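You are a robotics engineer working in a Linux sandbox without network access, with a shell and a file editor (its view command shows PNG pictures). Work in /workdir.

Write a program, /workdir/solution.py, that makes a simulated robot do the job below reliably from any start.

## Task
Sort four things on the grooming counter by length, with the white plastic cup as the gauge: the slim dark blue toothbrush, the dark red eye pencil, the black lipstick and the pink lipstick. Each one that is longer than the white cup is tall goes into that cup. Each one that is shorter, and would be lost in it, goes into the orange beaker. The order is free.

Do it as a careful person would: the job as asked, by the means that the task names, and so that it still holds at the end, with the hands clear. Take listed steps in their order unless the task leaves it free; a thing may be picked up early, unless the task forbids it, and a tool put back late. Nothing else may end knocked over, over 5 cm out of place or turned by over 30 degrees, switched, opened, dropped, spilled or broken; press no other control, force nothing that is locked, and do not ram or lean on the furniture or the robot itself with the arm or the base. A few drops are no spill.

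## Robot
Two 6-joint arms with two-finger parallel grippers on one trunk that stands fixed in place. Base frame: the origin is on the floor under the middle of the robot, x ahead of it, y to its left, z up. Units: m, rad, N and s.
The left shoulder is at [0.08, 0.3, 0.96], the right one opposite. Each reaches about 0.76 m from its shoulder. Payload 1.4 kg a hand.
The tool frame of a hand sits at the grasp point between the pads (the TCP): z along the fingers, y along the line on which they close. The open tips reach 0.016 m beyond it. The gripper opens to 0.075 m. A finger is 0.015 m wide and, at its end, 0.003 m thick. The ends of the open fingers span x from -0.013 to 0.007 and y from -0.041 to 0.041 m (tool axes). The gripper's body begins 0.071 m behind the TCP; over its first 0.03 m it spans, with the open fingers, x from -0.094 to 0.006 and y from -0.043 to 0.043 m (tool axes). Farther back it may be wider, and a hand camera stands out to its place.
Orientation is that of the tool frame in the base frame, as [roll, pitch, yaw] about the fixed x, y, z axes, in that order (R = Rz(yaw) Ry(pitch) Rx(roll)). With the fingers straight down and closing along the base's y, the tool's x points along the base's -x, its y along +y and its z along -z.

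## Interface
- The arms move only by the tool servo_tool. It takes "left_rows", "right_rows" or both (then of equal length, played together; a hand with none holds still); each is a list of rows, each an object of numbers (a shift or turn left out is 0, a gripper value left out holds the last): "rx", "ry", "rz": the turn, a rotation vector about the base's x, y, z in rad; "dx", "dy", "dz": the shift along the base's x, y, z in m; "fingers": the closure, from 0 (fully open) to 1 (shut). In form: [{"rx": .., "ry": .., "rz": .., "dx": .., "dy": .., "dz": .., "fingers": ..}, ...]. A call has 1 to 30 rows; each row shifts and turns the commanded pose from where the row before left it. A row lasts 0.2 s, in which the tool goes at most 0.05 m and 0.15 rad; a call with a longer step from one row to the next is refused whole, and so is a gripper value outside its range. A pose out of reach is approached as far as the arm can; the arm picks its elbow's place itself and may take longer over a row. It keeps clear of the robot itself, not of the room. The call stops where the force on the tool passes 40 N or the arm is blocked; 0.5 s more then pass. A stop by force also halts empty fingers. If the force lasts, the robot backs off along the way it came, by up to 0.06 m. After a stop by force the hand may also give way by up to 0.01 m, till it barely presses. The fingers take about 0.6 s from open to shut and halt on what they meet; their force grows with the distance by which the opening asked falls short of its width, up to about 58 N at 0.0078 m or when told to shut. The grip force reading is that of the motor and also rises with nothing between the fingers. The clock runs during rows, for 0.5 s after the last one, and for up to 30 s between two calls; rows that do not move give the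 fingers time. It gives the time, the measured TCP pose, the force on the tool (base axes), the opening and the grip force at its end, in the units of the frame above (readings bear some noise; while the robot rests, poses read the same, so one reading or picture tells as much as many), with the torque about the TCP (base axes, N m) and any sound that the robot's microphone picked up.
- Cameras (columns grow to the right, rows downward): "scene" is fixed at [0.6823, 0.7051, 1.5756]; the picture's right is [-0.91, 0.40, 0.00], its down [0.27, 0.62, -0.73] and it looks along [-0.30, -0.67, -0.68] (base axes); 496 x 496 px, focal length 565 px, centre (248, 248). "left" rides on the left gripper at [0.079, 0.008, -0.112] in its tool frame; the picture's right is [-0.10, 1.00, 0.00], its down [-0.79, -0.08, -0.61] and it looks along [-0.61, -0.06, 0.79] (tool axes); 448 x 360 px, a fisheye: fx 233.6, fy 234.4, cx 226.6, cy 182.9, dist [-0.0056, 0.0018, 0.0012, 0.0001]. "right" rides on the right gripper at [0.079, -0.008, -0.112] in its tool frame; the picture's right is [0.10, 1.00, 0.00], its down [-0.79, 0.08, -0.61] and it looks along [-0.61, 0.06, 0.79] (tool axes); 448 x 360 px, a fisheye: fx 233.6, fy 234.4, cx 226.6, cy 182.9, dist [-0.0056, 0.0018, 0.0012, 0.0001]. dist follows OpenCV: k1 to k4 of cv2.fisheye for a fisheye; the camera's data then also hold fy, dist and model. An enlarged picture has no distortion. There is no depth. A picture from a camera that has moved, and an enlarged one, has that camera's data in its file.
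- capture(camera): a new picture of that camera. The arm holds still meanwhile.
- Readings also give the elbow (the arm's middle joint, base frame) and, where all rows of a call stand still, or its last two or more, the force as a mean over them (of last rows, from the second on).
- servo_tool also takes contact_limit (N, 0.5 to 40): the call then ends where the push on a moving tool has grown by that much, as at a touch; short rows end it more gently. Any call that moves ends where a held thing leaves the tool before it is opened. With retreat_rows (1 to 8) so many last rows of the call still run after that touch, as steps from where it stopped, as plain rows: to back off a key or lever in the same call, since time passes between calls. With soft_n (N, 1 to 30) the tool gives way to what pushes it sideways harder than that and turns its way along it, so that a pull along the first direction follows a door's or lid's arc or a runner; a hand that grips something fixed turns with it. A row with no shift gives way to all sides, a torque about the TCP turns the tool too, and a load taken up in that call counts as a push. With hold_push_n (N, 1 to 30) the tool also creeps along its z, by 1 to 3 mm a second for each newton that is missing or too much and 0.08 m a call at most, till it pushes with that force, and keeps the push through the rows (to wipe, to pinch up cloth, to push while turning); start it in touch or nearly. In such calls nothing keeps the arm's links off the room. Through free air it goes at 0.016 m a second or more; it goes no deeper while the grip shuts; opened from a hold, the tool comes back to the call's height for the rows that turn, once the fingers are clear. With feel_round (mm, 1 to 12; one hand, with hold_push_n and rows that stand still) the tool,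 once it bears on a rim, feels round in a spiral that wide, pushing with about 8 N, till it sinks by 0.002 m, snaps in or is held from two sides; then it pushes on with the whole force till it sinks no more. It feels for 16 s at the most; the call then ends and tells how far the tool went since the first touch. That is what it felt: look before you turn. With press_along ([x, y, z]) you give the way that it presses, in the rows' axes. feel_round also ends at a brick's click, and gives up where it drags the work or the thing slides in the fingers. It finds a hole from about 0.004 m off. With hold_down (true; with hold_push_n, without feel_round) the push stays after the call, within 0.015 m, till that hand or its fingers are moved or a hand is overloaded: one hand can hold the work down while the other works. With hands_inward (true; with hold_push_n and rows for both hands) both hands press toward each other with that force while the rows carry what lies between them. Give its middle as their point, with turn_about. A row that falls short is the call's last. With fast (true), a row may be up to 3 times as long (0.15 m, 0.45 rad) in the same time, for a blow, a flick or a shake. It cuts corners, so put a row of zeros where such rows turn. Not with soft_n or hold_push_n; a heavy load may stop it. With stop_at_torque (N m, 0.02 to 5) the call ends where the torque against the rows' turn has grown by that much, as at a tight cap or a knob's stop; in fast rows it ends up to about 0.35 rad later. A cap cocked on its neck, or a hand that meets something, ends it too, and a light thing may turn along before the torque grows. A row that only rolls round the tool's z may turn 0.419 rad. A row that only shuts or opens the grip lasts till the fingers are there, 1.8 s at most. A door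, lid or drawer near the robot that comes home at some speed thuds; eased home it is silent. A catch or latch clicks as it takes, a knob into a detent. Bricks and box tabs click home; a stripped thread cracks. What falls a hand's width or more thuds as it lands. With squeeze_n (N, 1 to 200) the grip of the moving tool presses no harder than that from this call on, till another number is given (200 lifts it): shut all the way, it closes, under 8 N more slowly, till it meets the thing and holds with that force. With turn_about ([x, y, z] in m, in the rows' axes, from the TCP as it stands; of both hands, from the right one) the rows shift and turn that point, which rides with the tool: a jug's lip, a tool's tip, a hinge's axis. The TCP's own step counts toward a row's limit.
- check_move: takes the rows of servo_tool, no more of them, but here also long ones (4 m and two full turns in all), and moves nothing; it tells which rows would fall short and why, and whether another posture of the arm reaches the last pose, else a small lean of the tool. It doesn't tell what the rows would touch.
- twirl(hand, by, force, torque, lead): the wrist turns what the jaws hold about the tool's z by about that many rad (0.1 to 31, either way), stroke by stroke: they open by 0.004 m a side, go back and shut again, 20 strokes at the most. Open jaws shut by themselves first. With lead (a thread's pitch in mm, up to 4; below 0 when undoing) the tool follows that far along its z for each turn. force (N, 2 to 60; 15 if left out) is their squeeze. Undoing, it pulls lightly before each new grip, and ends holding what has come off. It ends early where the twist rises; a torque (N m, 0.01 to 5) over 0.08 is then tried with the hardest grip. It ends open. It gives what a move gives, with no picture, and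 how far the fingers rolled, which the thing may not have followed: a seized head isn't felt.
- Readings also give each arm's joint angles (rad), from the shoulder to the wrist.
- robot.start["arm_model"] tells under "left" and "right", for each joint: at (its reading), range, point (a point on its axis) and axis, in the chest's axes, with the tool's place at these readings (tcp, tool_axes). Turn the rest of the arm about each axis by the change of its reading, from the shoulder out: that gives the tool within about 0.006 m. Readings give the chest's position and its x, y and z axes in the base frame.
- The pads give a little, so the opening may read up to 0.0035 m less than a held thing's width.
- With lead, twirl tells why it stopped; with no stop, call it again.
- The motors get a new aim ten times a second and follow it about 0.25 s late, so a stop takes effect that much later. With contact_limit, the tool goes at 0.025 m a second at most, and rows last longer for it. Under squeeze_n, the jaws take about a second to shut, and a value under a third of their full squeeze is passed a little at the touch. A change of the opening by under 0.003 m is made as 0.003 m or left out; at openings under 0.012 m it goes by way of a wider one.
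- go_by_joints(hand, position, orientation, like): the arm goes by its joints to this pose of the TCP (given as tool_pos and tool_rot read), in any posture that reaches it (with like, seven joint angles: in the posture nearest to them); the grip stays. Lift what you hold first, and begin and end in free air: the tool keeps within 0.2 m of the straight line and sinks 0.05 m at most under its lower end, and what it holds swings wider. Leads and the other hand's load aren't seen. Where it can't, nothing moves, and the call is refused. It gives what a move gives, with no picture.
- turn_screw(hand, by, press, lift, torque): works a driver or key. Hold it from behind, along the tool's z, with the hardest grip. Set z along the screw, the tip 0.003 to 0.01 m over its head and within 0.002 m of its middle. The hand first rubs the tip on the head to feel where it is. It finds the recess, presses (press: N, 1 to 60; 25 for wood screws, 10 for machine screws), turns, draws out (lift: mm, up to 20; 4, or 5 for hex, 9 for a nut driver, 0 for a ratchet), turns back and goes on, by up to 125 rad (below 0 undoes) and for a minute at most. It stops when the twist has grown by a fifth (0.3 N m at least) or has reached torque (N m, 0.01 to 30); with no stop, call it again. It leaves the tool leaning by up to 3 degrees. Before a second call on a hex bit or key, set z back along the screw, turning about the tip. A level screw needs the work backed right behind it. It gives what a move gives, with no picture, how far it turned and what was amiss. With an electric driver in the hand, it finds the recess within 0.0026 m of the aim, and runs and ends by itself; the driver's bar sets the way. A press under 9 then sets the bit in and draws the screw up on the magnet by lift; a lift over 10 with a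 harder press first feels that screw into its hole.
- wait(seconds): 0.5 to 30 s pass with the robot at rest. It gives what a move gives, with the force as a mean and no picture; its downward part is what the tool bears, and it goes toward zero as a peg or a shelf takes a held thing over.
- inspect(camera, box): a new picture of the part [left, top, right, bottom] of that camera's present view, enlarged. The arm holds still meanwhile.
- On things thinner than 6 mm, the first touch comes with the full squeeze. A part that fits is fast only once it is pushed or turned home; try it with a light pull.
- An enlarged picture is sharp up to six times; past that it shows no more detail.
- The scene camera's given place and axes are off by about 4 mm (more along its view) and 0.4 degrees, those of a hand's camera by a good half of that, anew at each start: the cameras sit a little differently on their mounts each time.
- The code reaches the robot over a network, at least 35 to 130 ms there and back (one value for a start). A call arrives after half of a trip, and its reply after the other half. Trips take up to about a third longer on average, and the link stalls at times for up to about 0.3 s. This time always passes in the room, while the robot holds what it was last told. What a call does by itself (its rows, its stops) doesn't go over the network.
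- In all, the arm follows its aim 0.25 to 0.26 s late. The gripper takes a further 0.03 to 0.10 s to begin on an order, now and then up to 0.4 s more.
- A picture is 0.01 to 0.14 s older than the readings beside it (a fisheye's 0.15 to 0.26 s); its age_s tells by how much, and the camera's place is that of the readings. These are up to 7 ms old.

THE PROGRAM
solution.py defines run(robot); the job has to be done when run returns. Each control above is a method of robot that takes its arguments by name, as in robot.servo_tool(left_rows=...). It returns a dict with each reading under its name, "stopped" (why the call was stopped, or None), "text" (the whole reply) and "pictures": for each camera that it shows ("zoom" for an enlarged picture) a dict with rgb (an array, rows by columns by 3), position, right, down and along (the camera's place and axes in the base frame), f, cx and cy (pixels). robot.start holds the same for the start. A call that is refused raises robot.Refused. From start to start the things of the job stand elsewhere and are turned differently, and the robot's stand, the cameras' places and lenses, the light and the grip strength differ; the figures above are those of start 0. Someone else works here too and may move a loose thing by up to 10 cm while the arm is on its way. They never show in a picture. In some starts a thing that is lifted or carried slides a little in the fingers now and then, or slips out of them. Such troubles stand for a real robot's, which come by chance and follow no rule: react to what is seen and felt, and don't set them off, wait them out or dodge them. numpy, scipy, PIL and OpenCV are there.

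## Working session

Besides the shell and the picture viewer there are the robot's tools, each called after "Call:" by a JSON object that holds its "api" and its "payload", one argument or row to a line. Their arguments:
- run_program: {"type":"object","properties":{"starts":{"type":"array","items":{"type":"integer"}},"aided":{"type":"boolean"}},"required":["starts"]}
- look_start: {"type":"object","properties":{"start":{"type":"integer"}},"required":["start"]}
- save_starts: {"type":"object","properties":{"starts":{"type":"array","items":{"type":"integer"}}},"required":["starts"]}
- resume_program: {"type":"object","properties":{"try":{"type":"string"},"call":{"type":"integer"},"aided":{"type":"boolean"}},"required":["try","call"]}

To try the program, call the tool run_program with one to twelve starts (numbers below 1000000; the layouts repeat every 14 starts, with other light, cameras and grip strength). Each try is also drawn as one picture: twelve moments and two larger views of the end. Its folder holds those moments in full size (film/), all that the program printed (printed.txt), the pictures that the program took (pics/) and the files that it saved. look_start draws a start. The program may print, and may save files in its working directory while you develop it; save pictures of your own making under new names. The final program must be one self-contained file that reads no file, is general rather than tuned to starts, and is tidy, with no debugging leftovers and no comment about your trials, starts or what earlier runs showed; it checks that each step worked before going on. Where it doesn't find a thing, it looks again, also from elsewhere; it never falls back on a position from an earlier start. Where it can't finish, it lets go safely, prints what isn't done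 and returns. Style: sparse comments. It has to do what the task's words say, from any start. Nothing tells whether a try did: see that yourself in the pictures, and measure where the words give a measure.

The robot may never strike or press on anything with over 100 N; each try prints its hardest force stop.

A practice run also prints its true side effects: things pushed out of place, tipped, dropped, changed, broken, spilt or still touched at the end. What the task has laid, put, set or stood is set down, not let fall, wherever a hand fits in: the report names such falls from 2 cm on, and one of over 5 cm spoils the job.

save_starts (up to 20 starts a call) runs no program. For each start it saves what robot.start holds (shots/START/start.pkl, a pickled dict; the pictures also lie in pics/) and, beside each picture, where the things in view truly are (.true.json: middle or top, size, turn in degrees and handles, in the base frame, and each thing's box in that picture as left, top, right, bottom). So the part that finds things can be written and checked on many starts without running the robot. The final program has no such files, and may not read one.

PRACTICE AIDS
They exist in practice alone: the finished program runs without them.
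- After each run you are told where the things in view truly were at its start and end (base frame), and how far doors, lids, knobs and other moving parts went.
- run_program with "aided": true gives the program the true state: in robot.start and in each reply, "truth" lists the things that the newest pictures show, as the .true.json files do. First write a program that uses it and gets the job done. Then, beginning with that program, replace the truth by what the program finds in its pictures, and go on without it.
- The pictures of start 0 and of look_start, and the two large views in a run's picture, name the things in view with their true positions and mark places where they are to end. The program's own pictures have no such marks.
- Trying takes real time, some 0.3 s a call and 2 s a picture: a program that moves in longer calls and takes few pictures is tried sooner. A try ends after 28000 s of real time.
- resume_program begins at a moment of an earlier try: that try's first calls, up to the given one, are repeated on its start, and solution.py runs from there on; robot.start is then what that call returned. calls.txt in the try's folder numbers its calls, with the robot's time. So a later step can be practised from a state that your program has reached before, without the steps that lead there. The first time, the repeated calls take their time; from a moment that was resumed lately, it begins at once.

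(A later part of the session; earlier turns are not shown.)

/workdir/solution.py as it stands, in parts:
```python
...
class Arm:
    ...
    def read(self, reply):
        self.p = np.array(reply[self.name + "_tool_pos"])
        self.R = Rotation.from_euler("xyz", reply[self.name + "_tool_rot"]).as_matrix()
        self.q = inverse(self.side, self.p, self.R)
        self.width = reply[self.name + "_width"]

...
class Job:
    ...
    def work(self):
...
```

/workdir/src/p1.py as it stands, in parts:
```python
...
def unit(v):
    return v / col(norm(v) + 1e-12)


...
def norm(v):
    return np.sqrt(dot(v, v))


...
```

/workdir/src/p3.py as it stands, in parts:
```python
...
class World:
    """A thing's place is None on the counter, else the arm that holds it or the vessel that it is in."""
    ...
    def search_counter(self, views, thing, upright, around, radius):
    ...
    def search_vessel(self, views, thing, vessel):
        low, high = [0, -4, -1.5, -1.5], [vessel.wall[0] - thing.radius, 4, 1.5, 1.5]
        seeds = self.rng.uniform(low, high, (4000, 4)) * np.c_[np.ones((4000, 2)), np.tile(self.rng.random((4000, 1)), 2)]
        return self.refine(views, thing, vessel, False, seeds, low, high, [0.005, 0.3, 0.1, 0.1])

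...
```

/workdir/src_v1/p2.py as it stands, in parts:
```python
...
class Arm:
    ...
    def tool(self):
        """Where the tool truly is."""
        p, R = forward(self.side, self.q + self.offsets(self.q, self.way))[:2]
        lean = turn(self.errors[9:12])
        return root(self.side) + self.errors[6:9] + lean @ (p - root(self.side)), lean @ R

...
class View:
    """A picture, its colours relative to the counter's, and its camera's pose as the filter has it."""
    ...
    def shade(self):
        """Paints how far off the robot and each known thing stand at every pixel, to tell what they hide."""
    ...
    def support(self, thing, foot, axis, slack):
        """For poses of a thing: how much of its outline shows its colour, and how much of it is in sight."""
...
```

```bash
cd /workdir && sed -n '/look9 /,/look12/p' runs/007_start8/trace.txt | cut -c1-200; grep "look1 " runs/007_start8/trace.txt; grep -n "PLAN\|SET_DOWN\|too@" runs/007_start8/trace.txt | tail -8 | cut -c1-160; grep -h "PLAN" runs/007_start{2,3,4,6,9,10,11,12}/trace.txt | grep "eye\|tooth" | cut -d' ' -f4-
```

```text
[70 130s] look9 3.2s bla<ora>@[610   8 892] el76 az-117 x1.00 sc0.33
[70 130s] PLAN 3.0s eye pencil right D c=5.5 a=120 spin=0 s=104 drop=20 lean=31
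[71 141s]   glide r [540 -83 948] err [0.4 1.1 0.3]  F [-12.2, -5.2, -4.2]
[74 141s] look10 0.7s 
[78 152s]   glide r [556 -78 875] err [-0.7  1.5  0. ]  F [-5.7, -1.7, -0.3]
[79 153s]   glide r [556 -78 864] err [-0.7  0.   3.5]  F [6.7, 3.5, 5.9]
[80 156s]   shut w=0.0 f=16.0 [557.5 -78.5 867.2]
[80 156s] PICK False
[82 160s]   glide r [540 -81 948] err [-2.  -3.  -8.5]  F [-0.7, -0.2, -2.5]
[83 165s]   glide r [ 350 -240 1100] err [0.3 1.4 4.8]  F [2.1, 1.1, 2.8]
[88 166s] look11 3.3s eye@[ 535 -182  854] el0 az7 x1.04 sc0.88
[88 166s] PLAN 1.7s eye pencil right D c=4.0 a=112 spin=5 s=109 drop=8 lean=22
[89 176s]   glide r [ 565 -182  950] err [3.7 1.5 0.9]  F [-7.6, -2.0, -2.3]
[92 176s] look12 0.6s 
[7 12s] look1 6.5s whi@[609 189 899] el90 az-112 x1.02 sc0.55; ora@[622  19 890] el90 az23 x1.01 sc0.91; pin@[497  41 886] el90 az138 x0.99 sc0.94; bla@[ 567 -151  886] el90 az138 x1.01 sc0.88; eye@[518 -91 854] el0 az18 x1.02 sc0.87; too@[510 329 855] el0 az-148 x1.03 sc0.66
55:[88 166s] PLAN 1.7s eye pencil right D c=4.0 a=112 spin=5 s=109 drop=8 lean=22
75:[122 233s] PLAN 4.2s toothbrush left Rs c=7.2 a=111 spin=1 s=84 to=[493.1  25.9] turn=-111
92:[147 288s] SET_DOWN True
94:[153 296s] look19 2.2s too@[495  43 855] el0 az102 x1.03 sc0.80
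95:[153 296s] PLAN 9.9s toothbrush left Rs c=2.1 a=108 spin=2 s=68 to=[519.8 149.5] turn=-3
112:[178 356s] SET_DOWN True
114:[184 364s] look23 2.3s too@[526 164 855] el0 az89 x1.03 sc0.79
115:[184 364s] PLAN 1.9s toothbrush left D c=3.6 a=69 spin=-4 s=120 drop=2 lean=3
5.1s eye pencil right Rs c=2.9 a=117 spin=0 s=56 to=[510.5  47.2] turn=-8
1.6s eye pencil left D c=2.1 a=71 spin=0 s=108 drop=2 lean=13
3.3s toothbrush left Rs c=1.7 a=106 spin=2 s=58 to=[535.7 300.9] turn=-31
1.4s toothbrush left D c=3.7 a=79 spin=-1 s=114 drop=2 lean=8
3.2s eye pencil left D c=4.8 a=76 spin=-15 s=108 drop=2 lean=20
1.7s toothbrush left D c=3.7 a=108 spin=5 s=115 drop=3 lean=18
7.6s eye pencil right Rs c=5.5 a=126 spin=-1 s=43 to=[527.2  95.8] turn=46
0.9s eye pencil left D c=3.0 a=75 spin=7 s=99 drop=2 lean=11
4.4s toothbrush left Rs c=1.8 a=108 spin=1 s=80 to=[526.4 289.9] turn=-69
1.4s toothbrush left D c=3.7 a=77 spin=-1 s=114 drop=2 lean=-12
2.5s eye pencil right D c=4.2 a=101 spin=-10 s=100 drop=7 lean=20
3.3s toothbrush left Rs c=5.0 a=116 spin=1 s=66 to=[511.4 -69.7] turn=-62
1.5s toothbrush right D c=3.7 a=69 spin=-6 s=125 drop=2 lean=-22
1.2s eye pencil right D c=2.9 a=95 spin=-6 s=103 drop=3 lean=21
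1.3s toothbrush left D c=4.3 a=60 spin=2 s=125 drop=4 lean=-14
1.2s eye pencil right D c=3.6 a=69 spin=0 s=109 drop=2 lean=-11
4.2s toothbrush left Rs c=1.7 a=110 spin=2 s=73 to=[540.  277.5] turn=-78
1.3s toothbrush left D c=3.1 a=74 spin=-0 s=123 drop=2 lean=16
1.0s eye pencil right D c=2.2 a=71 spin=1 s=103 drop=2 lean=10
4.2s toothbrush left Rs c=1.3 a=106 spin=2 s=71 to=[531.9 296. ] turn=-55
1.4s toothbrush left D c=2.2 a=75 spin=-1 s=125 drop=2 lean=1
1.5s eye pencil right D c=3.5 a=84 spin=-10 s=108 drop=2 lean=14
1.1s eye pencil right D c=3.6 a=95 spin=-12 s=109 drop=2 lean=23
1.2s eye pencil right D c=3.9 a=83 spin=-10 s=108 drop=2 lean=11
1.0s eye pencil right D c=4.0 a=84 spin=-9 s=109 drop=2 lean=7
4.4s toothbrush left Rs c=1.0 a=101 spin=3 s=79 to=[520.6 269.5] turn=-46
1.5s toothbrush left D c=2.9 a=75 spin=-0 s=117 drop=2 lean=21
```

```bash
cd /workdir && cat > dev/state.py <<'E'
def _dump(w):
    nm = lambda o: None if o is None else o.name
    return dict(x=w.belief.x.copy(), P=w.belief.P.copy(), things=[(t.known, t.seen, nm(t.place), getattr(t, 'fell_at', None)) for t in w.things], in_hand=w.in_hand,
                arms=[(a.p, a.R, a.q, a.width, a.way) for a in w.arms], edge=w.edge, clutter=w.clutter, tone={nm(k): v for k, v in w.counter_tone.items()})
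E
cat > dev/replay.py <<'E'
import sys,pickle,os
run=os.path.abspath(sys.argv[1]);last=int(sys.argv[2])
src=open(run+'/solution.py').read().split('# DEV HOOK')[0]
exec(open('dev/state.py').read());exec(src)
start,log=pickle.load(open(run+'/log.pkl','rb'))
class Stop(Exception): pass
class Rob:
    start=start;i=0
    class Refused(Exception): pass
    def __getattr__(s,name):
        def f(**k):
            if Rob.i>=len(log) or log[Rob.i][0]!=name: print('mismatch',Rob.i);raise Stop
            Rob.i+=1;return log[Rob.i-1][2]
        return f
S=[];old=Job.look
def look(self,arms,focus=None,wide=()):
    if len(S)>=last: raise Stop
    b=_dump(self.world);i=Rob.i;r=old(self,arms,focus,wide)
    S.append(dict(before=b,after=_dump(self.world),calls=(i,Rob.i),wide=[t.name for t in wide]));return r
Job.look=look
try: Job(Rob()).work()
except Stop: pass
pickle.dump(S,open(run+'/states.pkl','wb'));print(run,len(S))
E
export OMP_NUM_THREADS=1 OPENBLAS_NUM_THREADS=1
(for s in 1 9 2 3 4 5; do python3 dev/replay.py runs/007_start$s $([ $s = 1 -o $s = 5 ] && echo 12 || echo 28); done) & (for s in 12 11 6 7 8 10; do python3 dev/replay.py runs/007_start$s 28; done); wait
```

```text
Traceback (most recent call last):
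  File "/workdir/dev/replay.py", line 5, in <module>
    start,log=pickle.load(open(run+'/log.pkl','rb'))
                               ~~~^~~~~~~~~~~
TypeError: unsupported operand type(s) for +: 'function' and 'str'
Traceback (most recent call last):
  File "/workdir/dev/replay.py", line 5, in <module>
    start,log=pickle.load(open(run+'/log.pkl','rb'))
                               ~~~^~~~~~~~~~~
TypeError: unsupported operand type(s) for +: 'function' and 'str'
Traceback (most recent call last):
  File "/workdir/dev/replay.py", line 5, in <module>
    start,log=pickle.load(open(run+'/log.pkl','rb'))
                               ~~~^~~~~~~~~~~
TypeError: unsupported operand type(s) for +: 'function' and 'str'
Traceback (most recent call last):
  File "/workdir/dev/replay.py", line 5, in <module>
    start,log=pickle.load(open(run+'/log.pkl','rb'))
                               ~~~^~~~~~~~~~~
TypeError: unsupported operand type(s) for +: 'function' and 'str'
Traceback (most recent call last):
  File "/workdir/dev/replay.py", line 5, in <module>
    start,log=pickle.load(open(run+'/log.pkl','rb'))
                               ~~~^~~~~~~~~~~
TypeError: unsupported operand type(s) for +: 'function' and 'str'
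Traceback (most recent call last):
  File "/workdir/dev/replay.py", line 5, in <module>
    start,log=pickle.load(open(run+'/log.pkl','rb'))
                               ~~~^~~~~~~~~~~
TypeError: unsupported operand type(s) for +: 'function' and 'str'
Traceback (most recent call last):
  File "/workdir/dev/replay.py", line 5, in <module>
    start,log=pickle.load(open(run+'/log.pkl','rb'))
                               ~~~^~~~~~~~~~~
TypeError: unsupported operand type(s) for +: 'function' and 'str'
Traceback (most recent call last):
  File "/workdir/dev/replay.py", line 5, in <module>
    start,log=pickle.load(open(run+'/log.pkl','rb'))
                               ~~~^~~~~~~~~~~
TypeError: unsupported operand type(s) for +: 'function' and 'str'
Traceback (most recent call last):
  File "/workdir/dev/replay.py", line 5, in <module>
    start,log=pickle.load(open(run+'/log.pkl','rb'))
                               ~~~^~~~~~~~~~~
TypeError: unsupported operand type(s) for +: 'function' and 'str'
Traceback (most recent call last):
  File "/workdir/dev/replay.py", line 5, in <module>
    start,log=pickle.load(open(run+'/log.pkl','rb'))
                               ~~~^~~~~~~~~~~
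TypeError: unsupported operand type(s) for +: 'function' and 'str'
Traceback (most recent call last):
  File "/workdir/dev/replay.py", line 5, in <module>
    start,log=pickle.load(open(run+'/log.pkl','rb'))
                               ~~~^~~~~~~~~~~
TypeError: unsupported operand type(s) for +: 'function' and 'str'
Traceback (most recent call last):
  File "/workdir/dev/replay.py", line 5, in <module>
    start,log=pickle.load(open(run+'/log.pkl','rb'))
                               ~~~^~~~~~~~~~~
TypeError: unsupported operand type(s) for +: 'function' and 'str'
```

```bash
cd /workdir && sed -i 's/^run=/RUN=/; s/open(run+/open(RUN+/g; s/print(run,/print(RUN,/' dev/replay.py
export OMP_NUM_THREADS=1 OPENBLAS_NUM_THREADS=1
(for s in 1 9 2 3 4 5; do python3 dev/replay.py runs/007_start$s $([ $s = 1 -o $s = 5 ] && echo 12 || echo 28) 2>&1 | tail -2; done) & (for s in 12 11 6 7 8 10; do python3 dev/replay.py runs/007_start$s 28 2>&1 | tail -2; done); wait
```

```text
/workdir/runs/007_start1 12
/workdir/runs/007_start12 28
/workdir/runs/007_start9 17
/workdir/runs/007_start11 21
/workdir/runs/007_start2 26
/workdir/runs/007_start3 18
/workdir/runs/007_start6 21
/workdir/runs/007_start7 15
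/workdir/runs/007_start4 25
/workdir/runs/007_start5 12
/workdir/runs/007_start8 27
/workdir/runs/007_start10 23
```

```bash
cd /workdir && cat > dev/ld.py <<'E'
import sys,pickle,glob,time
exec(''.join(open(f).read() for f in sorted(glob.glob('/workdir/src/p[1-9].py'))))
np.set_printoptions(precision=2,suppress=True,linewidth=200)
class Run:
    def __init__(s,name):
        s.start,s.log=pickle.load(open('/workdir/runs/'+name+'/log.pkl','rb'));s.S=pickle.load(open('/workdir/runs/'+name+'/states.pkl','rb'))
        s.w=World(s);v=s.at(1,'after');s.w.edge,s.w.clutter=s.S[1]['before']['edge'],s.S[1]['before']['clutter']
        for x in v:x.shade()
        s.w.survey,s.w.origin=v,{t:t.middle for t in s.w.things}
    def at(s,n,when='before'):
        w=s.w;d=s.S[n-1][when];by={o.name:o for o in w.things+w.arms};by[None]=None
        w.belief.x[:]=d['x'];w.belief.P=d['P'].copy();w.in_hand=d['in_hand'];w.counter_tone={by[k]:v for k,v in d['tone'].items()}
        for t,(k,se,pl,f) in zip(w.things,d['things']): t.known,t.seen,t.place,t.fell_at=k,se,by[pl],f
        for a,v in zip(w.arms,d['arms']): a.p,a.R,a.q,a.width,a.way=v
        s.wide=[by[k] for k in s.S[n-1]['wide']];views=[]
        for name,k,rep in s.log[slice(*s.S[n-1]['calls'])]:
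            for cam,pic in rep.get('pictures',{}).items():
                views.append(View(pic,w,by.get(cam)));views[-1].rgb=pic['rgb']
        return views
def desc(t):
    if not t.known: return t.name[:3]+' ?'
    a=unit(t.axis)
    return '%s%s%s@%s el%.0f az%.0f'%(t.name[:3],'' if t.seen else '?','' if t.place is None else '<'+t.place.name[:3]+'>',np.round(t.middle*1e3).astype(int),np.degrees(np.arcsin(a[2])),np.degrees(np.arctan2(a[1],a[0])))
E
cat > /tmp/t.py <<'E'
exec(open('/workdir/dev/ld.py').read())
for s in (9,12,11,1):
    r=Run('007_start%d'%s);w=r.w;t=w.items[1]
    v=r.at(9,'after');f,a=t.foot.copy(),t.axis.copy()
    v=r.at(9)
    for x in v:x.shade()
    print(s,desc(t),f,a)
    print(' now',np.array([x.support(t,f,a,.002) for x in v]).T.tolist().__repr__()[:0],np.array([x.support(t,f,a,.002) for x in v]).ravel(),' survey',np.array([x.support(t,f,a,.002) for x in w.survey]).ravel())
    for vs in (v[:2],v):
        for up in (True,False):
            sc,f,a,_=w.search_counter(vs,t,up,np.zeros(3),2);print('  ',len(vs),up,'%.2f'%sc,f,np.array([x.support(t,f,a,.002) for x in vs]).ravel(),np.array([x.support(t,f,a,.002) for x in w.survey]).ravel())
        print('   vessel %.2f'%w.search_vessel(vs,t,w.beaker)[0])
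E
OMP_NUM_THREADS=1 python3 /tmp/t.py
```

```text
9 bla<ora>@[ 557 -175  893] el80 az59 [0.6  0.04 0.86] [0.74 0.7  0.  ]
 now  [0.33 0.33 0.   0.   0.   0.   0.   0.  ]  survey [0.35 0.5  0.   0.   0.   0.  ]
   2 True 0.54 [0.46 0.22 0.85] [0.64 1.   0.   0.  ] [0.58 1.   0.   1.   0.   1.  ]
   2 False 0.68 [0.56 0.06 0.86] [0.42 0.42 0.   0.  ] [0.25 0.25 0.   0.42 0.   0.42]
   vessel 0.42
   4 True 0.47 [0.6  0.05 0.85] [0.62 1.   0.   0.   0.   0.   0.   0.  ] [0.3 1.  0.  0.  0.  0. ]
   4 False 0.52 [0.59 0.08 0.86] [0.23 0.25 0.   0.   0.   0.   0.   0.  ] [0.09 0.25 0.   0.   0.   0.  ]
   vessel 0.53
12 bla<ora>@[528 -92 894] el82 az39 [0.45 0.32 0.86] [ 0.   -1.02  0.  ]
 now  [0.57 1.   0.   0.   0.   1.   0.   1.  ]  survey [0.66 1.   0.   1.   0.   1.  ]
   2 True 0.48 [0.47 0.34 0.85] [0.29 0.42 0.   0.  ] [0.12 0.33 0.   1.   0.   1.  ]
   2 False 0.61 [0.45 0.25 0.86] [0.73 1.   0.   0.  ] [0.58 1.   0.   1.   0.   1.  ]
   vessel 0.55
   4 True 0.41 [0.6  0.12 0.85] [0.25 0.42 0.   0.   0.   0.   0.   0.  ] [0.09 0.25 0.   0.   0.   0.  ]
   4 False 0.42 [ 0.58 -0.06  0.86] [0.15 0.25 0.15 0.25 0.   0.   0.   0.  ] [0.12 0.25 0.   0.17 0.   0.  ]
   vessel 0.59
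11 bla<ora>@[ 636 -162  898] el81 az48 [ 0.63 -0.18  0.86] [0.92 0.39 0.  ]
 now  [0.14 0.33 0.12 0.33 0.   0.   0.   0.  ]  survey [0.23 0.42 0.   0.   0.   0.  ]
   2 True 0.46 [ 0.47 -0.28  0.85] [0.55 1.   0.   0.  ] [0.34 1.   0.   1.   0.   1.  ]
   2 False 0.61 [ 0.7  -0.15  0.86] [0.32 0.42 0.31 0.42] [0.14 0.5  0.   0.   0.   0.  ]
   vessel 0.36
   4 True 0.51 [0.61 0.05 0.85] [0.32 0.42 0.   0.   0.   0.   0.   0.  ] [0.11 0.33 0.   0.   0.   0.  ]
   4 False 0.61 [ 0.7  -0.15  0.86] [0.32 0.42 0.31 0.42 0.   0.   0.   0.  ] [0.12 0.42 0.   0.   0.   0.  ]
   vessel 0.29
1 bla<ora>@[565 -42 891] el83 az37 [0.6  0.15 0.85] [-0. -0.  1.]
 now  [0.51 0.75 0.   0.   0.   0.   0.   0.  ]  survey [0.12 0.42 0.   0.08 0.   0.  ]
   2 True 0.47 [ 0.44 -0.33  0.85] [0.56 1.   0.   0.  ] [0.56 1.   0.   1.   0.   1.  ]
   2 False 0.47 [ 0.44 -0.27  0.86] [0.57 1.   0.   0.  ] [0.53 1.   0.   1.   0.   1.  ]
   vessel 0.37
   4 True 0.54 [0.6  0.15 0.85] [0.51 0.75 0.   0.   0.   0.   0.   0.  ] [0.17 0.58 0.   0.08 0.   0.  ]
   4 False 0.48 [0.59 0.1  0.86] [0.18 0.25 0.   0.   0.   0.   0.22 0.33] [0.1  0.25 0.   0.   0.   0.  ]
   vessel 0.36
```

```bash
cd /workdir && cat > /tmp/t.py <<'E'
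exec(open('/workdir/dev/ld.py').read())
fs=lambda vs,t:np.sum([x.support(t,t.foot,t.axis,.002) for x in vs],0)
for s in sys.argv[1:]:
    r=Run('007_start'+s);w=r.w;out=[];o2=[];o3=[]
    for n in range(2,len(r.S)+1):
        v=r.at(n,'after')
        for x in v:x.shade()
        held=[t for t in w.items if isinstance(t.place,Arm)]
        if len(v)==3 and not held:
            p=v[2].arm.tool()[0];t=min(w.items,key=lambda t:norm(t.middle-p)+(t.place is not None));out.append('%s %.2f/%.2f'%(t.name[:3],*fs(v[2:],t)))
        if len(v)==4 and held:
            ve=w.cup if held[0].slim else w.beaker;o2.append('%s %.2f/%.2f,%.2f/%.2f'%(ve.name[:3],*fs(v[:2],ve),*fs(v[2:],ve)))
        if n==5 or r.wide==[w.items[1]] and len(o3)==1:
            v=r.at(n);t=w.items[1]
            if n==5: t.known=False
            for x in v:x.shade()
            o3.append('%.2f'%w.search_vessel(v,t,w.beaker)[0])
    print(s,'pregrasp',' '.join(out),'\n   rim',' '.join(o2),'\n   black in beaker without/with',o3,flush=True)
E
export OMP_NUM_THREADS=1; python3 /tmp/t.py 1 2 3 4 5 6 > /tmp/o1 & python3 /tmp/t.py 7 8 9 10 11 12 > /tmp/o2; wait; cat /tmp/o1 /tmp/o2
```

```text
1 pregrasp pin 1.00/1.00 bla 1.00/1.00 bla 0.00/0.00 eye 0.86/0.93 
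   rim ora 1.41/1.91,1.36/1.41 ora 1.29/1.82,1.14/1.14 
   black in beaker without/with ['0.24', '0.36']
2 pregrasp pin 1.00/1.00 bla 0.98/1.00 eye 0.93/1.00 eye 0.90/1.00 too 0.75/1.00 too 0.93/1.00 
   rim ora 1.26/1.73,1.10/1.14 ora 1.23/1.64,1.00/1.05 whi 1.44/2.00,0.27/0.55 whi 1.44/1.92,0.27/0.51 whi 1.38/2.00,0.19/0.43 
   black in beaker without/with ['0.18', '0.65']
3 pregrasp pin 1.00/1.00 bla 1.00/1.00 eye 0.98/1.00 too 0.72/0.73 
   rim ora 1.83/1.91,1.35/1.36 ora 1.83/1.91,1.40/1.45 whi 1.43/1.76,0.36/0.81 whi 1.39/1.82,0.33/0.78 whi 1.31/1.74,0.30/0.78 
   black in beaker without/with ['0.20', '0.50']
4 pregrasp pin 1.00/1.00 bla 0.98/1.00 eye 0.93/1.00 eye 0.97/1.00 too 0.89/1.00 too 0.99/1.00 
   rim ora 1.50/1.82,1.24/1.32 ora 1.58/1.91,1.23/1.27 whi 1.34/1.69,0.39/0.66 whi 1.19/1.64,0.31/0.66 
   black in beaker without/with ['0.21', '0.61']
5 pregrasp pin 1.00/1.00 bla 1.00/1.00 eye 0.76/0.80 eye 0.90/0.99 
   rim ora 1.67/1.91,1.48/1.59 ora 1.74/1.91,1.51/1.59 
   black in beaker without/with ['0.12', '0.86']
6 pregrasp pin 1.00/1.00 bla 1.00/1.00 eye 0.70/0.93 too 0.75/1.00 too 1.00/1.00 
   rim ora 1.76/1.91,1.39/1.45 ora 1.73/1.91,1.26/1.32 whi 1.53/1.92,0.60/1.00 whi 1.38/1.80,0.40/0.93 
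   black in beaker without/with ['0.04', '0.58']
7 pregrasp pin 1.00/1.00 bla 0.93/1.00 eye 0.61/0.80 too 0.73/0.73 
   rim ora 1.86/1.91,1.48/1.55 ora 1.87/1.91,1.43/1.50 whi 1.49/1.92,0.39/0.81 
   black in beaker without/with ['0.07', '0.64']
8 pregrasp pin 1.00/1.00 bla 1.00/1.00 eye 0.66/0.80 eye 0.73/0.80 too 0.87/1.00 too 0.92/1.00 too 1.00/1.00 
   rim ora 1.73/1.91,1.42/1.45 ora 1.71/1.91,1.32/1.36 whi 1.61/1.79,0.55/1.00 whi 1.46/1.88,0.40/0.93 
   black in beaker without/with ['0.22', '0.46']
9 pregrasp pin 1.00/1.00 bla 0.95/1.00 eye 0.77/0.93 too 1.00/1.00 
   rim ora 1.69/1.91,1.62/1.68 ora 1.70/1.91,1.82/1.91 whi 1.65/1.83,0.53/1.00 whi 1.28/1.55,0.31/0.66 
   black in beaker without/with ['0.12', '0.53']
10 pregrasp pin 1.00/1.00 bla 0.99/1.00 eye 0.83/1.00 too 0.76/1.00 too 0.96/1.00 
   rim ora 1.55/1.91,1.27/1.32 ora 1.54/1.91,1.33/1.36 whi 1.61/1.79,0.59/0.96 whi 1.57/1.76,0.57/1.00 whi 1.59/1.79,0.57/1.00 whi 1.51/1.80,0.29/0.55 
   black in beaker without/with ['-0.00', '0.73']
11 pregrasp pin 1.00/1.00 bla 1.00/1.00 eye 0.96/1.00 too 0.87/1.00 too 0.92/0.96 
   rim ora 1.51/1.91,1.44/1.50 ora 1.41/1.82,1.07/1.14 whi 1.22/1.90,0.70/1.04 whi 1.16/1.72,0.42/0.72 
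   black in beaker without/with ['0.34', '0.32']
12 pregrasp pin 1.00/1.00 bla 1.00/1.00 bla 0.00/1.00 bla 0.01/1.00 bla 0.00/1.00 eye 0.78/1.00 eye 0.72/0.93 eye 0.75/1.00 eye 0.76/1.00 too 0.87/1.00 
   rim ora 1.82/1.91,1.54/1.68 ora 1.89/2.00,1.47/1.59 whi 1.55/1.86,0.54/1.00 
   black in beaker without/with ['0.18', '0.58']
```

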